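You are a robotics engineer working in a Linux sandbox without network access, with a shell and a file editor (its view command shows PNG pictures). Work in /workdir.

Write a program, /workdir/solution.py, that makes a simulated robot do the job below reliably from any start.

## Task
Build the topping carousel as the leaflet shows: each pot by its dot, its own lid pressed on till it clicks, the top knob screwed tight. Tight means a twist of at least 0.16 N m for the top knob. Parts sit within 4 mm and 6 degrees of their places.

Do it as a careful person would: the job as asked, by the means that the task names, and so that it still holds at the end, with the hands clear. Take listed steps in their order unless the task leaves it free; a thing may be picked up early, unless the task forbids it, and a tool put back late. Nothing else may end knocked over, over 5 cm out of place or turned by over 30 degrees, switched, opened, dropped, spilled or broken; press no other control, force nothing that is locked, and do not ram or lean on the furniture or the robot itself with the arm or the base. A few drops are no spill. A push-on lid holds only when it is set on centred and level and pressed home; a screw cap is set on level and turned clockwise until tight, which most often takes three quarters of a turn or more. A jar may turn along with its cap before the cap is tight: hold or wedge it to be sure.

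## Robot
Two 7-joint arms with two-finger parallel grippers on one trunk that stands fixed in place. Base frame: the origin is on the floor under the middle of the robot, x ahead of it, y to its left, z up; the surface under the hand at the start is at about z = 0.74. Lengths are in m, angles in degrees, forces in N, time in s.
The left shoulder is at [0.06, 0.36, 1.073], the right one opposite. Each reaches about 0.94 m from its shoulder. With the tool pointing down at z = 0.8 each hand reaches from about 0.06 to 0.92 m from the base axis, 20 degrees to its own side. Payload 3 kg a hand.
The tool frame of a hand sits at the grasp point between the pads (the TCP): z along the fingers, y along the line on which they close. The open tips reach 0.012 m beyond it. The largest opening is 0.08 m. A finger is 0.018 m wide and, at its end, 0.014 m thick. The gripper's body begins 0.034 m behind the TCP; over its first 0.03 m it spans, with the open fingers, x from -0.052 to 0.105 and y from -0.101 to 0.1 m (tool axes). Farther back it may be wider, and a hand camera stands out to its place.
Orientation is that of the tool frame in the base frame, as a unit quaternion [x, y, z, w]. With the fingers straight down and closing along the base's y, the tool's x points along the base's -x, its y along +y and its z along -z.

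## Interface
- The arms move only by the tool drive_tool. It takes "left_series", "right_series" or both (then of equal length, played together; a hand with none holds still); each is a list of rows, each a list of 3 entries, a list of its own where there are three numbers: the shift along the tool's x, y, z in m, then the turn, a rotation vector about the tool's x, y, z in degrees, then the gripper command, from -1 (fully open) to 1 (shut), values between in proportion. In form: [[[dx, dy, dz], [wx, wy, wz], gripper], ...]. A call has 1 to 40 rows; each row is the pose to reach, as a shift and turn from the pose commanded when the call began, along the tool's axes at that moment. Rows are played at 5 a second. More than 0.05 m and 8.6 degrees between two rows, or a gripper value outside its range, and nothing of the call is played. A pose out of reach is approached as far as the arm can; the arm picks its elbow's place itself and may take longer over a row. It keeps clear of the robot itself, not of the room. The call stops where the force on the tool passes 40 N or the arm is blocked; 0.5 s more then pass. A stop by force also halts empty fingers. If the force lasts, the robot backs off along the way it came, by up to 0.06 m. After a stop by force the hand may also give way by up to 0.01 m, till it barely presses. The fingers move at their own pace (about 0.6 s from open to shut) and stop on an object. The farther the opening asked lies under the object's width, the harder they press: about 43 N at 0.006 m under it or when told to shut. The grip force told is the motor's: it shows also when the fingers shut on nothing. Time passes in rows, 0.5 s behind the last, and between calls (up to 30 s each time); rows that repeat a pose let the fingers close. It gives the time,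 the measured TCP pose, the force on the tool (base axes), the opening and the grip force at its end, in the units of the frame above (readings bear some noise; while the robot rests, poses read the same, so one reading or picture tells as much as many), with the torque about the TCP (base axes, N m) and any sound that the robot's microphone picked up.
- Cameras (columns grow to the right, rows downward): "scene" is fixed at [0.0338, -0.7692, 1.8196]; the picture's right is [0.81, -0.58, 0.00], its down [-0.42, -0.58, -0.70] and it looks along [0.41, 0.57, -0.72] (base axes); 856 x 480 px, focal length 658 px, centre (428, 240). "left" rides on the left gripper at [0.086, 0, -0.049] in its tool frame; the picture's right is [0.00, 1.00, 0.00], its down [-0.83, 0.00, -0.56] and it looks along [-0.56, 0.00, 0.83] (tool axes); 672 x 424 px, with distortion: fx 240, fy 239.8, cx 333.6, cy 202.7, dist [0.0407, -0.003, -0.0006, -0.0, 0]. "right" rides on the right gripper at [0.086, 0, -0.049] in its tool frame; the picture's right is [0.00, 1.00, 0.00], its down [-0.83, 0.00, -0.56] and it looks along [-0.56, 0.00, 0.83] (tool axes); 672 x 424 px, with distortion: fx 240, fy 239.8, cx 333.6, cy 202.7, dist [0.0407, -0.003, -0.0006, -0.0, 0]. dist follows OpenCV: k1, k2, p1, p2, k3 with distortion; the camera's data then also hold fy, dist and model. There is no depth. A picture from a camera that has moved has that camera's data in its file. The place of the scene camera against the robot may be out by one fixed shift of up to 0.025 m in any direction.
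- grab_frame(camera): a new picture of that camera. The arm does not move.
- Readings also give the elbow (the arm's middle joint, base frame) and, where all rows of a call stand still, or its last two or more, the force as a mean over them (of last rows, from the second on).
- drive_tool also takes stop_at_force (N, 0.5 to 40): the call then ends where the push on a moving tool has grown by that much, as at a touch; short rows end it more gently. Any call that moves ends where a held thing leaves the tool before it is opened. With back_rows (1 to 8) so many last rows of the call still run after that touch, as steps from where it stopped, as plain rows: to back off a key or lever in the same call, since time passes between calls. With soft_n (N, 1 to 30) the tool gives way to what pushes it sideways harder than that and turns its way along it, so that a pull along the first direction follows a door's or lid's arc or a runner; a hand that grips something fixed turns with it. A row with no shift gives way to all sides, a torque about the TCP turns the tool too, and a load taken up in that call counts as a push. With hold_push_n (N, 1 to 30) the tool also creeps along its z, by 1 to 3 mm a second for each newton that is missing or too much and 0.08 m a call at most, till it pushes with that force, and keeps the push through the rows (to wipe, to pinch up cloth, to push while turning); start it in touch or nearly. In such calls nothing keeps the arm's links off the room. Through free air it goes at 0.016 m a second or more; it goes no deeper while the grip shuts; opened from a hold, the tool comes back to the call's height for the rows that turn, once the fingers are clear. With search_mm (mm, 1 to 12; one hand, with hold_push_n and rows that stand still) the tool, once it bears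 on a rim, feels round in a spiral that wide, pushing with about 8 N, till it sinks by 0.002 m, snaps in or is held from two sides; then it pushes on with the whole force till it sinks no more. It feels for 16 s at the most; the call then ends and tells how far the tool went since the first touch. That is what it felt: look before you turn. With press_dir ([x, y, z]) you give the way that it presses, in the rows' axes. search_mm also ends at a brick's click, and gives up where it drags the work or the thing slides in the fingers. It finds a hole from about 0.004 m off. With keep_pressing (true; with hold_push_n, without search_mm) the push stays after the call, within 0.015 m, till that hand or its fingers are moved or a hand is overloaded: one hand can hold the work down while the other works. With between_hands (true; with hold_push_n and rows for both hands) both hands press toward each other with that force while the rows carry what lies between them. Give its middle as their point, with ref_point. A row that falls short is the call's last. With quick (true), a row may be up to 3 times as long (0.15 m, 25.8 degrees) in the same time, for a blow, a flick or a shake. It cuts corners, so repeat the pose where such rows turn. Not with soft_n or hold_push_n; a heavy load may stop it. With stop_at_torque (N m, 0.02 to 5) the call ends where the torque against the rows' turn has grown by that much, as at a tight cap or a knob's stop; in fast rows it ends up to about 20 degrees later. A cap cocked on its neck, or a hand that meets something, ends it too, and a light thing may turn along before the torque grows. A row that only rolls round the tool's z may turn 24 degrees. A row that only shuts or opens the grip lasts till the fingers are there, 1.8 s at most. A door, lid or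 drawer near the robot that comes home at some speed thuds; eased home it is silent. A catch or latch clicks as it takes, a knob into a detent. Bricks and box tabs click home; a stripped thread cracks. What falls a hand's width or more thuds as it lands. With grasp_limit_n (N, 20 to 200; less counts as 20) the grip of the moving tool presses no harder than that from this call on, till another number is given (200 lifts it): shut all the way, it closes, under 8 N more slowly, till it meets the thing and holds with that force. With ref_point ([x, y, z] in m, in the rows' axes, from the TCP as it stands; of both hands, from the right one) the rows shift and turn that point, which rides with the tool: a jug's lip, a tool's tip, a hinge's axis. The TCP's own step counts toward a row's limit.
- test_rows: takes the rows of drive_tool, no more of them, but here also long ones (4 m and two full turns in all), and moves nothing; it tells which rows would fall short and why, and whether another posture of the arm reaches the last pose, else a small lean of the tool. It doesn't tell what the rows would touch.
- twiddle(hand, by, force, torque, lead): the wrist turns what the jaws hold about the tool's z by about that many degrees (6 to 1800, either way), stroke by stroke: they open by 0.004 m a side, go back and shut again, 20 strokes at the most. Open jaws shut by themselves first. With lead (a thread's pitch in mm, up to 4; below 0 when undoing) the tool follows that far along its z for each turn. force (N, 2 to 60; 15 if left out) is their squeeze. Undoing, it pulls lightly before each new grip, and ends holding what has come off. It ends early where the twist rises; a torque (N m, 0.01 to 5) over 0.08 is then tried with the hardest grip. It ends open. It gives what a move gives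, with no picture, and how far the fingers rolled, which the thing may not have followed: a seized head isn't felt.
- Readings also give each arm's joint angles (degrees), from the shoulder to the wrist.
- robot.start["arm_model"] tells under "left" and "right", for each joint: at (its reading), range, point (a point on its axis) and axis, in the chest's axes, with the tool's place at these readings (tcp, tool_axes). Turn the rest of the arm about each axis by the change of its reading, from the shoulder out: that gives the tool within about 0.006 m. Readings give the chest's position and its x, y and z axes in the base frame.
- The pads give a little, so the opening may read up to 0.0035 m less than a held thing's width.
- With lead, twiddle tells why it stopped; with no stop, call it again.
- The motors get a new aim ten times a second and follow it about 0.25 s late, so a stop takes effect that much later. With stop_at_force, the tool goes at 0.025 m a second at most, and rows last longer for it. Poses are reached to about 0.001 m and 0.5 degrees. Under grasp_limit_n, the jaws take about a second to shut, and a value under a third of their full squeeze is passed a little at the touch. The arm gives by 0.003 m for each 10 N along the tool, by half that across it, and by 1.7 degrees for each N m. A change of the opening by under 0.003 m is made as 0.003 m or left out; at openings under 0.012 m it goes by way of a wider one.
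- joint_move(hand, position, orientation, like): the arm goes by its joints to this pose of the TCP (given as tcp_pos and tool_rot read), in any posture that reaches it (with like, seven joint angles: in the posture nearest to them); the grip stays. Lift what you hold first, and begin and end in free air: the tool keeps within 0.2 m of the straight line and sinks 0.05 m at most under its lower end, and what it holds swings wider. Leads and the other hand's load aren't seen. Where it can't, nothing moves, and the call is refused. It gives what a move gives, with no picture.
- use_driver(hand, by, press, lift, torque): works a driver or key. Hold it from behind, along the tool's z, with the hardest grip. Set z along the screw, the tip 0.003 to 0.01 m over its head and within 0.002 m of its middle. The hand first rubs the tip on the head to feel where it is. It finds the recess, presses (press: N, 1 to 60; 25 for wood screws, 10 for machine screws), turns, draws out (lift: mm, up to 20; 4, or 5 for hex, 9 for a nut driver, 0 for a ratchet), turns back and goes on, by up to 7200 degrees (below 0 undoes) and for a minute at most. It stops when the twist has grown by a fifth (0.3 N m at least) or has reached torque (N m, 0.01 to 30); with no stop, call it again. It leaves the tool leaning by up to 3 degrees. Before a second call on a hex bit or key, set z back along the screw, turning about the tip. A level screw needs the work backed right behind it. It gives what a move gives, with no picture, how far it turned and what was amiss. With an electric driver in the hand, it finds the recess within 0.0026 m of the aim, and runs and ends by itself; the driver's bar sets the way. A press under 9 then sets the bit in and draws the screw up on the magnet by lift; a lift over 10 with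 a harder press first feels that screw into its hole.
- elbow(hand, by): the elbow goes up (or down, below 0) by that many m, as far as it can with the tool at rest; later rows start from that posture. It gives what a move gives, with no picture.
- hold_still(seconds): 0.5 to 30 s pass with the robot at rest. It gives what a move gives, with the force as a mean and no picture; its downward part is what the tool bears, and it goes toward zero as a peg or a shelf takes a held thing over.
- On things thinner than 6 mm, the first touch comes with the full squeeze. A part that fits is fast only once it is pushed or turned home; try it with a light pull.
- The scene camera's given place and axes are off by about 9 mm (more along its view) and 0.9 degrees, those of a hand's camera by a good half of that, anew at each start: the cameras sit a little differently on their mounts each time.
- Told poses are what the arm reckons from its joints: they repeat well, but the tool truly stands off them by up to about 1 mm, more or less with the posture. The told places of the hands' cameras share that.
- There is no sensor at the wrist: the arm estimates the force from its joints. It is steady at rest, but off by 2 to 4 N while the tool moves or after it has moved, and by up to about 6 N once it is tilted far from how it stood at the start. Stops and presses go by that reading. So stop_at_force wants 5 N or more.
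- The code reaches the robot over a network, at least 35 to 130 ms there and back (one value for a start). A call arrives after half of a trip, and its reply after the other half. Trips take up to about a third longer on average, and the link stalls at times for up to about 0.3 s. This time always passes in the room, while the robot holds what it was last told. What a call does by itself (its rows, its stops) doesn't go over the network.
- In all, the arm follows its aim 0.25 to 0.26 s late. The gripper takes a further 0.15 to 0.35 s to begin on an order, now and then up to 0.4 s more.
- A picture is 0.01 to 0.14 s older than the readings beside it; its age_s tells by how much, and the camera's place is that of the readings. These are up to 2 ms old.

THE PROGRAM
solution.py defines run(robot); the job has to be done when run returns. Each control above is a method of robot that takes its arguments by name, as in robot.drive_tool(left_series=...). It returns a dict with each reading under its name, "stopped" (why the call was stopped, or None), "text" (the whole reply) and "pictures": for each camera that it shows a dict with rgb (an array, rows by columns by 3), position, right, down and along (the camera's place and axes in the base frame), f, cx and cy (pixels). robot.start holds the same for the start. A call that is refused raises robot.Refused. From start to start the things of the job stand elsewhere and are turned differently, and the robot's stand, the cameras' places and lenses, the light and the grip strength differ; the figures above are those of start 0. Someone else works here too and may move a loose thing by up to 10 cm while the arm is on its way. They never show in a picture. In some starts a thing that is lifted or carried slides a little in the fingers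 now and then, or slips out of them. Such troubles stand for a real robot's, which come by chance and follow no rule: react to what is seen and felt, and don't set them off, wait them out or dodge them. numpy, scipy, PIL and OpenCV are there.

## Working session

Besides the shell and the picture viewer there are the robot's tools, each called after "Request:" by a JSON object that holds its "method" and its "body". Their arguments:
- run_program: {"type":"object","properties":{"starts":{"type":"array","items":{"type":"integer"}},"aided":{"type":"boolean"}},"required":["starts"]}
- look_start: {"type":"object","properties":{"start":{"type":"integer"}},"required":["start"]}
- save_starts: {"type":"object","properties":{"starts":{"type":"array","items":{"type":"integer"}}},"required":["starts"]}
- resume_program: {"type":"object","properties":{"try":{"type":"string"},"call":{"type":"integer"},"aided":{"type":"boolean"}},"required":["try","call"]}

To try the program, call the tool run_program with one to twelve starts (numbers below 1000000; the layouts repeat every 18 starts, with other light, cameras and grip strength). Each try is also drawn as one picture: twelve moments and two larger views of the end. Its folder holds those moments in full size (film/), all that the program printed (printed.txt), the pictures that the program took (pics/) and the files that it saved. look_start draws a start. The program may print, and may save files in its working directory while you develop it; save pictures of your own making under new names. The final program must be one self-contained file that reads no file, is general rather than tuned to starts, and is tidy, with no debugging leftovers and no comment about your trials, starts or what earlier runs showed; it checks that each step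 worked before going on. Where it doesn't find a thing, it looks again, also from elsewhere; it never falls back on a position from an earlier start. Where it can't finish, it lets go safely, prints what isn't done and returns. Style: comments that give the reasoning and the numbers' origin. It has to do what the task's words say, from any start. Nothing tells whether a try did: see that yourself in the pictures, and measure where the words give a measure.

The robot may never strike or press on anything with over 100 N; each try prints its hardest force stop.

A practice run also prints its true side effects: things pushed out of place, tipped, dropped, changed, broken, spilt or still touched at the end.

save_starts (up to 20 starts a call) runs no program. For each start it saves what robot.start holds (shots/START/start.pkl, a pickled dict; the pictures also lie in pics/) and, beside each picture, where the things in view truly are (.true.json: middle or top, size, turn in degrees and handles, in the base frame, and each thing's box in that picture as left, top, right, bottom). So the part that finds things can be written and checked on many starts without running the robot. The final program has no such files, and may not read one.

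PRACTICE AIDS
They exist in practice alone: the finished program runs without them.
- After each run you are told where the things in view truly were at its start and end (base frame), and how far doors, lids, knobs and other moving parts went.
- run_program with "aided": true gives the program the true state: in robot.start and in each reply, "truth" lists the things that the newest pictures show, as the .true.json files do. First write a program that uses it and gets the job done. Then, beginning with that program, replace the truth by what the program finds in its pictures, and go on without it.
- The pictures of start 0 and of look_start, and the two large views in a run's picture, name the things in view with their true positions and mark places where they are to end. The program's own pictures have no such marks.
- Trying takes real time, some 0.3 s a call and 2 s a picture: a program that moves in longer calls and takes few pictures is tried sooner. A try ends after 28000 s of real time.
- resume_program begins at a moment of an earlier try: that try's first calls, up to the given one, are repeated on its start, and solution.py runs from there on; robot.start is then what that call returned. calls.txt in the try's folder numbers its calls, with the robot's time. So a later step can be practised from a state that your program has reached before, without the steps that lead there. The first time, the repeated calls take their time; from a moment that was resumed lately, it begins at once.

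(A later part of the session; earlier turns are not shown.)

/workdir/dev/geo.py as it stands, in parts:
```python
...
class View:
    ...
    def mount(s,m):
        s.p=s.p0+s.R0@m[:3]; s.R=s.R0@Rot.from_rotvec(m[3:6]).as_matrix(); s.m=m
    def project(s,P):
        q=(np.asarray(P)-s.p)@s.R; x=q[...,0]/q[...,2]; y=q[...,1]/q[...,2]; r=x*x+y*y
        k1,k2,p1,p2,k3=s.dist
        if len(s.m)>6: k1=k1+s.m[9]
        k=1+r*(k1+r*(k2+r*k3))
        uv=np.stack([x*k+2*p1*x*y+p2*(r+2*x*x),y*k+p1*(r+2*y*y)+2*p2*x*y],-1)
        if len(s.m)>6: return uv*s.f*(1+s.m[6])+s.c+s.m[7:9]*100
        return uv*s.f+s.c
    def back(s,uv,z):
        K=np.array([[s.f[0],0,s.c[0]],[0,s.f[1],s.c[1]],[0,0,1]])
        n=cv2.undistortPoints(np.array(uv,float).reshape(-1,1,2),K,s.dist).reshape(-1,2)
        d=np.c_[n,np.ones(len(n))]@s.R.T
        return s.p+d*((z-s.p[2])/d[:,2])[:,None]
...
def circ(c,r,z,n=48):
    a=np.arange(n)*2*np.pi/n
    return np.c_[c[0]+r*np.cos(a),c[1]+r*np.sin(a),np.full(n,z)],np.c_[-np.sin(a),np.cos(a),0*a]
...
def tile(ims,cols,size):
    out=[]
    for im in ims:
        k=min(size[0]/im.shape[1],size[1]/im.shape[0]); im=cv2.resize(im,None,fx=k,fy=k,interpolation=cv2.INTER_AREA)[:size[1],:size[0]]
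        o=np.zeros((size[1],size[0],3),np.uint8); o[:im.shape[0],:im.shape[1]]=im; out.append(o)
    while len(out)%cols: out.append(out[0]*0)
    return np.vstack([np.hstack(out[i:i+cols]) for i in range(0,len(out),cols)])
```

```bash
cd /workdir; python3 - <<'E'
import sys,pickle,cv2,numpy as np
sys.path.insert(0,'dev')
from geo import tile
ims=[]
for s in range(6):
    L=pickle.load(open(f'runs/011_start{s}/log.pkl','rb'))
    for i in (0,8,9): ims.append(L[i]['pic']['rgb'][::-1,::-1,::-1].copy())
    print({k:v for k,v in L[0]['pic'].items() if k in('f','fy','cx','cy','dist')},L[0]['pic']['rgb'].shape,{k:v for k,v in L[8]['pic'].items() if k in('f','fy','cx','cy','dist')})
cv2.imwrite('dev/m.png',tile(ims[:9],3,(672,424))); cv2.imwrite('dev/m2.png',tile(ims[9:],3,(672,424)))
print(L[0]['truth'] if not isinstance(L[0]['truth'],list) else L[0]['truth'][:2])
E
```

```text
{'f': 240.0, 'cx': 333.6, 'cy': 202.7, 'fy': 239.8, 'dist': array([ 0.0407, -0.003 , -0.0006, -0.    ,  0.    ])} (424, 672, 3) {'f': 240.0, 'cx': 333.6, 'cy': 202.7, 'fy': 239.8, 'dist': array([ 0.0407, -0.003 , -0.0006, -0.    ,  0.    ])}
{'f': 240.0, 'cx': 333.6, 'cy': 202.7, 'fy': 239.8, 'dist': array([ 0.0407, -0.003 , -0.0006, -0.    ,  0.    ])} (424, 672, 3) {'f': 240.0, 'cx': 333.6, 'cy': 202.7, 'fy': 239.8, 'dist': array([ 0.0407, -0.003 , -0.0006, -0.    ,  0.    ])}
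{'f': 240.0, 'cx': 333.6, 'cy': 202.7, 'fy': 239.8, 'dist': array([ 0.0407, -0.003 , -0.0006, -0.    ,  0.    ])} (424, 672, 3) {'f': 240.0, 'cx': 333.6, 'cy': 202.7, 'fy': 239.8, 'dist': array([ 0.0407, -0.003 , -0.0006, -0.    ,  0.    ])}
{'f': 240.0, 'cx': 333.6, 'cy': 202.7, 'fy': 239.8, 'dist': array([ 0.0407, -0.003 , -0.0006, -0.    ,  0.    ])} (424, 672, 3) {'f': 240.0, 'cx': 333.6, 'cy': 202.7, 'fy': 239.8, 'dist': array([ 0.0407, -0.003 , -0.0006, -0.    ,  0.    ])}
{'f': 240.0, 'cx': 333.6, 'cy': 202.7, 'fy': 239.8, 'dist': array([ 0.0407, -0.003 , -0.0006, -0.    ,  0.    ])} (424, 672, 3) {'f': 240.0, 'cx': 333.6, 'cy': 202.7, 'fy': 239.8, 'dist': array([ 0.0407, -0.003 , -0.0006, -0.    ,  0.    ])}
{'f': 240.0, 'cx': 333.6, 'cy': 202.7, 'fy': 239.8, 'dist': array([ 0.0407, -0.003 , -0.0006, -0.    ,  0.    ])} (424, 672, 3) {'f': 240.0, 'cx': 333.6, 'cy': 202.7, 'fy': 239.8, 'dist': array([ 0.0407, -0.003 , -0.0006, -0.    ,  0.    ])}
[{'name': 'marble foot', 'centre': [0.613, 0.324, 0.829], 'size': [0.19, 0.19, 0.179], 'yaw': 160.0, 'tilt': 0, 'foot_top_z': [0.74, 0.919]}, {'name': 'bearing ring', 'centre': [0.715, 0.874, 0.746], 'size': [0.054, 0.054, 0.012], 'yaw': 90.0, 'tilt': 0, 'foot_top_z': [0.74, 0.752]}]
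```

View /workdir/dev/m.png

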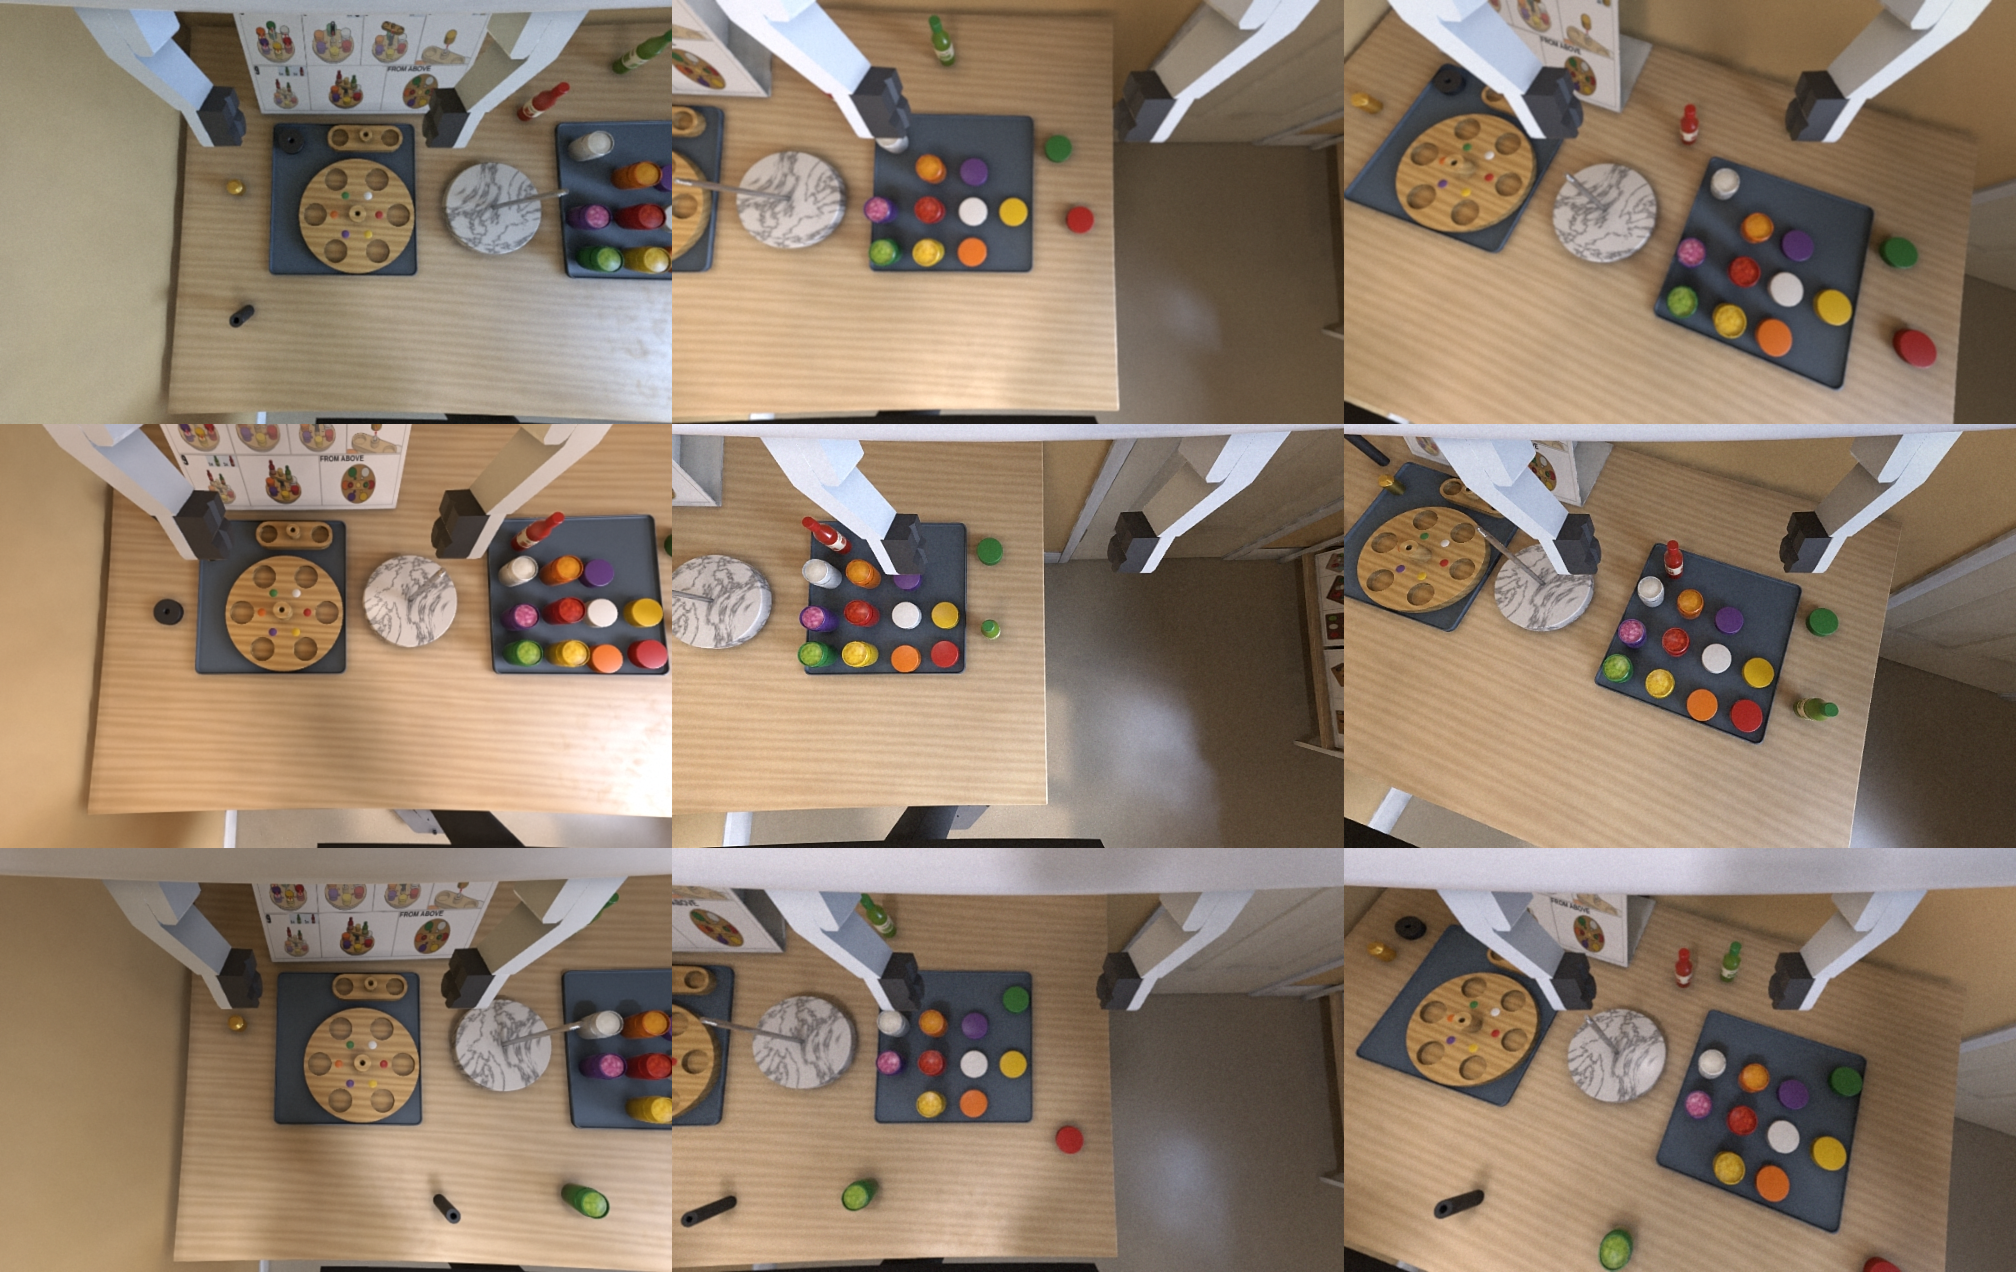

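View /workdir/dev/m2.png

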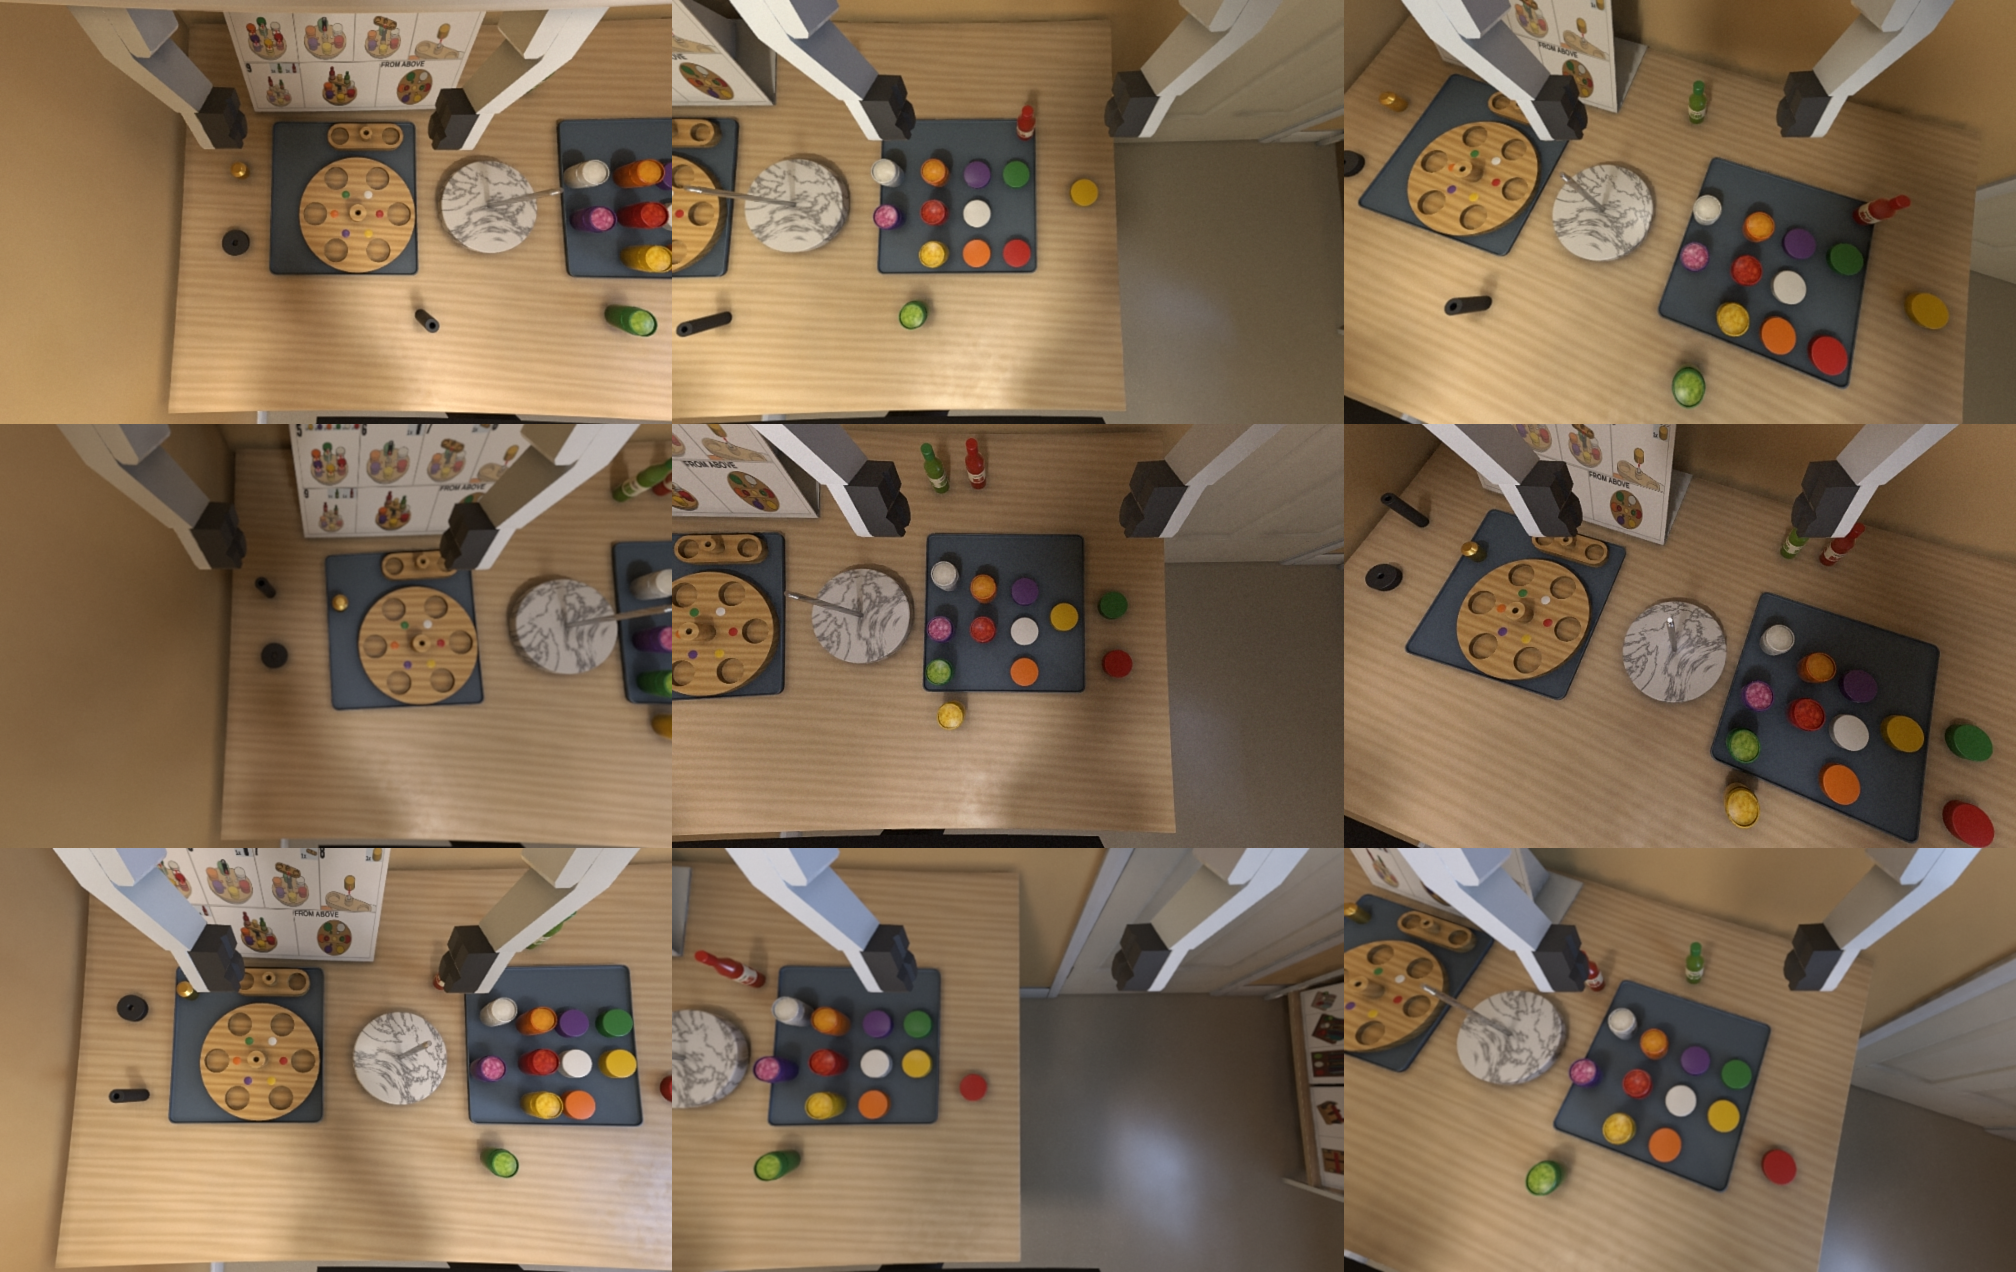

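```bash
cd /workdir; python3 - <<'E'
import sys,pickle,cv2,numpy as np
L=pickle.load(open('runs/009_start0/log.pkl','rb'))
print([(i,l['w']) for i,l in enumerate(L) if i in (0,3,10,37,38,42,44,55)])
out=[]
for i,(x0,x1) in ((0,(60,290)),(37,(160,390))):
    im=L[i]['pic']['rgb'][::-1,::-1,::-1][0:170,x0:x1]; im=cv2.resize(im,None,fx=4,fy=4,interpolation=cv2.INTER_CUBIC)
    im=np.clip(im*1.4,0,255).astype(np.uint8)
    for x in range(x0+(-x0)%20,x1,20): cv2.line(im,((x-x0)*4,0),((x-x0)*4,8),(0,255,0)); cv2.putText(im,str(x),((x-x0)*4,22),0,0.45,(0,255,0))
    for y in range(0,170,20): cv2.line(im,(0,y*4),(8,y*4),(0,255,0)); cv2.putText(im,str(y),(10,y*4+5),0,0.45,(0,255,0))
    out.append(im)
cv2.imwrite('dev/m.png',np.hstack(out))
E
```

```text
[(0, 0.08), (3, 0.0519), (10, 0.0338), (37, 0.0), (38, 0.0), (42, 0.0755), (44, 0.0249), (55, 0.0601)]
```

View /workdir/dev/m.png

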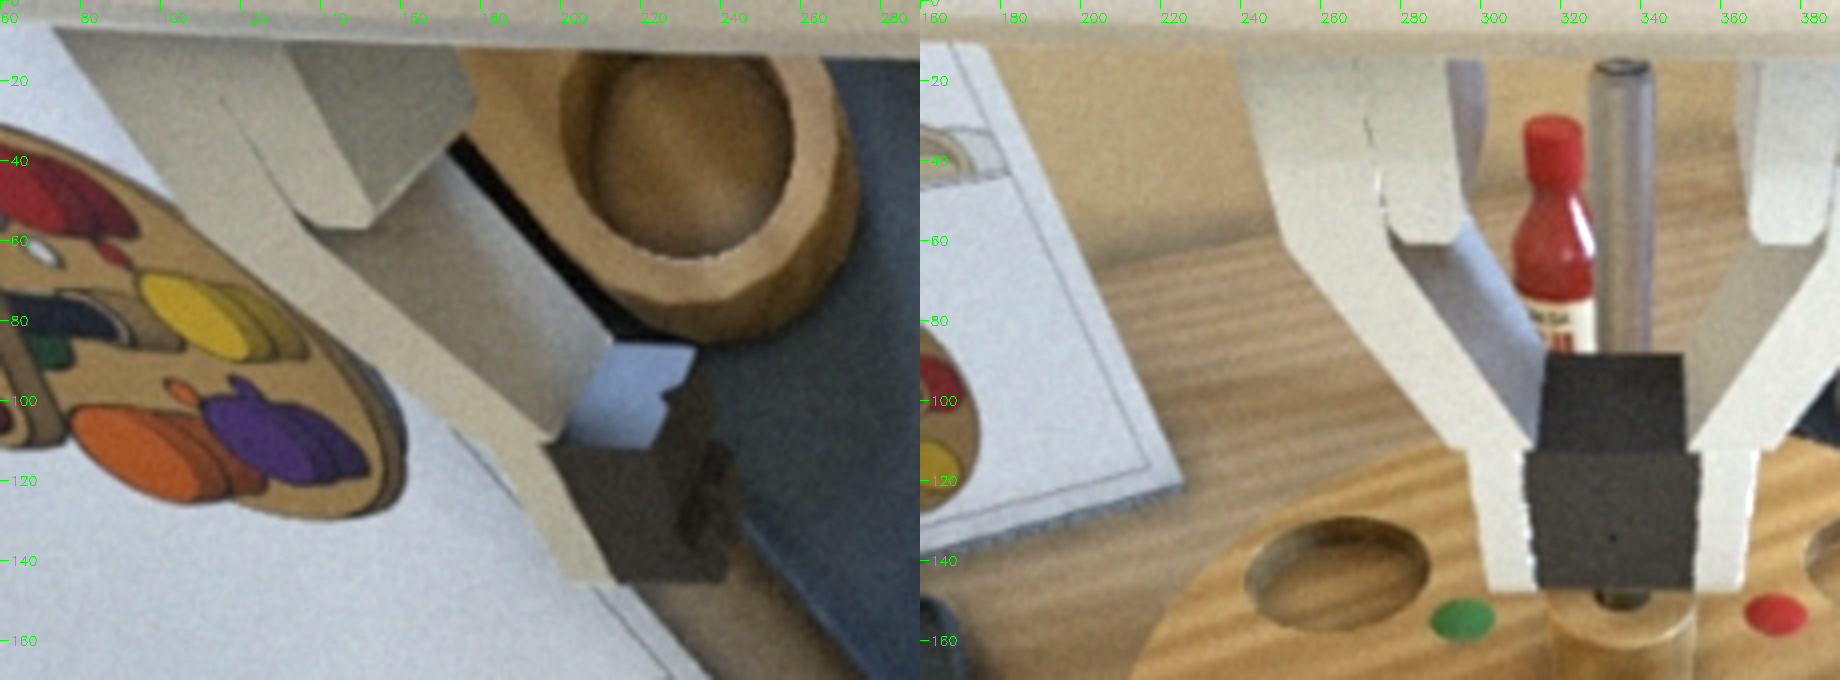

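```bash
cd /workdir/dev; python3 - <<'E'
from geo import *
np.set_printoptions(precision=4,suppress=True)
L=pickle.load(open('../runs/009_start0/log.pkl','rb')); m=np.load('m0.npy'); print(m)
def ray(l,uv):
    v=View(l['pic']); v.mount(m); uv=np.array([671,423])-np.array(uv); q=v.back([uv],0)[0]; o=l['R'].T@(v.p-l['p']); d=l['R'].T@(q-v.p); return o,d/np.linalg.norm(d)
for n,a,b in (('tip outer',(201,145),(302,147)),('pad top',(183,108),(293,111)),('knee',(119,60),(251,61)),('top',(78,13),(239,14)),('pad in',(241,145),(334,147)),('pad top far',(233,87),(334,88)),('block',(151,57),(293,61))):
    o,d=ray(L[0],a); o2,d2=ray(L[37],b); s=np.sign(d[1]); o=o-[0,s*0.04,0]
    t=np.linalg.lstsq(np.c_[d,-d2],o2-o,rcond=None)[0]; print(n,o+d*t[0],o2+d2*t[1], 'on x=.009', o2+d2*(0.009-o2[0])/d2[0])
print(ray(L[37],(334,13)))
E
```

```text
[-0.0022 -0.0007 -0.0079 -0.0105  0.0021 -0.001 ]
tip outer [0.0091 0.0129 0.0089] [0.0093 0.0129 0.0092] on x=.009 [0.009  0.013  0.0094]
pad top [ 0.0038  0.0152 -0.0037] [ 0.0041  0.0153 -0.0033] on x=.009 [ 0.009   0.0143 -0.0062]
knee [ 0.0049  0.0259 -0.0196] [ 0.0047  0.0259 -0.0201] on x=.009 [ 0.009   0.0245 -0.0219]
top [ 0.0098  0.0241 -0.0322] [ 0.0097  0.0241 -0.0329] on x=.009 [ 0.009   0.0243 -0.0327]
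pad in [ 0.0025 -0.0002  0.0138] [ 0.0029 -0.0002  0.0142] on x=.009 [ 0.009  -0.0003  0.0093]
pad top far [-0.0105 -0.0002 -0.0045] [-0.0105 -0.0002 -0.0045] on x=.009 [ 0.009  -0.0005 -0.0143]
block [ 0.0106  0.0115 -0.0231] [ 0.0108  0.0115 -0.0228] on x=.009 [ 0.009   0.0118 -0.022 ]
(array([ 0.0909, -0.002 , -0.0553]), array([-0.9654,  0.0142,  0.2605]))
```

```bash
cd /workdir/dev; python3 - <<'E'
from geo import *
import collections
np.set_printoptions(precision=2,suppress=True,linewidth=170)
S=collections.defaultdict(list)
for s in range(6):
    L=pickle.load(open(f'../runs/011_start{s}/log.pkl','rb'))
    T={}
    for l in L:
        for t in l['truth']: T[t['name']]=t
    for h,idx in (('left',range(0,8)),('right',range(8,16))):
        V=[View(L[i]['pic']) for i in idx]
        def samp(v,P):
            uv=v.project(P); ok=(uv[:,0]>2)&(uv[:,0]<669)&(uv[:,1]>2)&(uv[:,1]<255)&((P-v.p)@v.R[:,2]>0.05)
            return v.img[uv[ok,1].astype(int),uv[ok,0].astype(int)]
        X,Y=np.meshgrid(np.arange(0.3,0.5,0.01),np.arange(-0.2,0.5,0.01)); G=np.c_[X.ravel(),Y.ravel(),X.ravel()*0+0.74]
        tab=np.median(np.vstack([samp(v,G) for v in V[:3]]),0)
        mar=np.median(np.vstack([samp(v,circ(T['marble foot']['centre'],0.06,0.764)[0]) for v in V[:3]]),0)
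        print(s,h,'table',tab,tab/tab[1],'marble',mar,mar/mar[1],'ratio',(tab/tab[1])/(mar/mar[1]),[int(np.median(v.rgb.max(2))) for v in V])
        gain=np.array([1.25,1,0.72])/(tab/tab[1])
        for v in V:
          for n,t in T.items():
            c=t['centre']; z0,z1=t['foot_top_z']
            if 'pot' in n or 'lid' in n: P=circ(c,0.008,z1,8)[0]
            elif 'bottle' in n and 'tier' not in n: P=np.array([[c[0],c[1],z0+z] for z in (0.055,0.06,0.065)])
            elif 'ring' in n: P=circ(c,0.015,z1,8)[0]
            elif 'spacer' in n: P=np.array([[c[0],c[1],z0+z] for z in (0.02,0.03,0.04)])
            elif n=='turntable': P=circ(c,0.11,0.758,16)[0]
            elif 'foot' in n: P=circ(c,0.06,0.764,16)[0]
            else: continue
            q=samp(v,P)
            if len(q)>=3:
                q=np.median(q,0)*gain; S[n].append(cv2.cvtColor((q/np.median((v.img*gain).max(2)))[None,None].astype(np.float32),cv2.COLOR_RGB2HSV)[0,0])
for n,q in S.items():
    q=np.array(q); q[:,0]=(q[:,0]+60)%360-60; print(f'{n:20}',len(q),'H',np.percentile(q[:,0],[5,50,95]).round(0),'S',np.percentile(q[:,1],[5,50,95]),'V',np.percentile(q[:,2],[5,50,95]))
E
```

```text
0 left table [160.62 149.81 132.18] [1.07 1.   0.88] marble [138.47 142.62 148.58] [0.97 1.   1.04] ratio [1.1  1.   0.85] [153, 132, 129, 132, 154, 126, 117, 137]
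0 right table [198.55 168.07 135.21] [1.18 1.   0.8 ] marble [177.43 167.69 163.03] [1.06 1.   0.97] ratio [1.12 1.   0.83] [139, 140, 136, 154, 138, 136, 148, 153]
1 left table [219.34 179.85 144.32] [1.22 1.   0.8 ] marble [190.17 172.55 162.06] [1.1  1.   0.94] ratio [1.11 1.   0.85] [181, 169, 182, 169, 144, 150, 132, 172]
1 right table [204.63 174.33 140.96] [1.17 1.   0.81] marble [185.44 175.95 172.08] [1.05 1.   0.98] ratio [1.11 1.   0.83] [149, 142, 149, 162, 135, 150, 158, 155]
2 left table [179.88 154.22 126.59] [1.17 1.   0.82] marble [164.41 157.17 157.89] [1.05 1.   1.  ] ratio [1.12 1.   0.82] [145, 137, 163, 135, 137, 125, 124, 132]
2 right table [179.64 150.17 119.81] [1.2 1.  0.8] marble [162.87 152.55 150.19] [1.07 1.   0.98] ratio [1.12 1.   0.81] [133, 144, 133, 154, 136, 142, 156, 144]
3 left table [186.71 152.54 110.26] [1.22 1.   0.72] marble [175.09 160.5  143.11] [1.09 1.   0.89] ratio [1.12 1.   0.81] [158, 145, 150, 145, 142, 128, 132, 132]
3 right table [192.11 159.26 112.8 ] [1.21 1.   0.71] marble [179.95 167.11 147.71] [1.08 1.   0.88] ratio [1.12 1.   0.8 ] [128, 129, 123, 129, 121, 113, 125, 134]
4 left table [153.59 126.1   95.77] [1.22 1.   0.76] marble [148.28 136.99 128.33] [1.08 1.   0.94] ratio [1.13 1.   0.81] [124, 125, 121, 124, 121, 126, 143, 123]
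4 right table [157.82 128.18  96.6 ] [1.23 1.   0.75] marble [151.65 137.82 130.4 ] [1.1  1.   0.95] ratio [1.12 1.   0.8 ] [112, 121, 120, 132, 103, 107, 123, 114]
5 left table [172.38 146.6  118.62] [1.18 1.   0.81] marble [164.23 153.6  145.28] [1.07 1.   0.95] ratio [1.1  1.   0.86] [164, 140, 159, 149, 139, 141, 142, 144]
5 right table [156.8  130.06  97.34] [1.21 1.   0.75] marble [161.23 149.2  136.89] [1.08 1.   0.92] ratio [1.12 1.   0.82] [116, 129, 112, 125, 121, 113, 125, 130]
marble foot          58 H [27. 30. 32.] S [0.18 0.21 0.27] V [1.04 1.17 1.4 ]
turntable            58 H [30. 31. 33.] S [0.55 0.6  0.64] V [0.93 1.07 1.28]
salsa pot            59 H [ 6.  8. 10.] S [0.71 0.82 0.87] V [0.97 1.1  1.3 ]
guacamole pot        47 H [65. 68. 71.] S [0.48 0.62 0.66] V [0.85 1.03 1.2 ]
cheese dip pot       39 H [31. 32. 32.] S [0.8  0.84 0.86] V [1.14 1.36 1.58]
pickled onion pot    44 H [-16. -14. -11.] S [0.47 0.5  0.53] V [0.95 1.17 1.38]
sweet corn pot       58 H [38. 41. 42.] S [0.63 0.77 0.8 ] V [1.33 1.49 1.79]
spacer column        18 H [20. 28. 36.] S [0.16 0.3  0.5 ] V [0.21 0.29 0.38]
bearing ring         23 H [27. 30. 35.] S [0.27 0.34 0.44] V [0.24 0.29 0.81]
white lid            55 H [28. 30. 33.] S [0.17 0.19 0.21] V [1.29 1.4  1.63]
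red sauce bottle     15 H [ 4.  7. 11.] S [0.67 0.81 0.84] V [0.64 0.76 1.21]
green lid            31 H [ 61. 103. 108.] S [0.53 0.56 0.64] V [0.45 0.59 0.82]
red lid              39 H [-2.  4.  6.] S [0.58 0.79 0.87] V [0.84 1.12 1.36]
sour cream pot       30 H [31. 33. 35.] S [0.22 0.24 0.28] V [1.25 1.37 1.63]
green sauce bottle   10 H [ 65.  72. 109.] S [0.52 0.64 0.7 ] V [0.45 0.51 0.78]
orange lid           10 H [21. 22. 23.] S [0.77 0.81 0.85] V [1.3  1.38 1.58]
```

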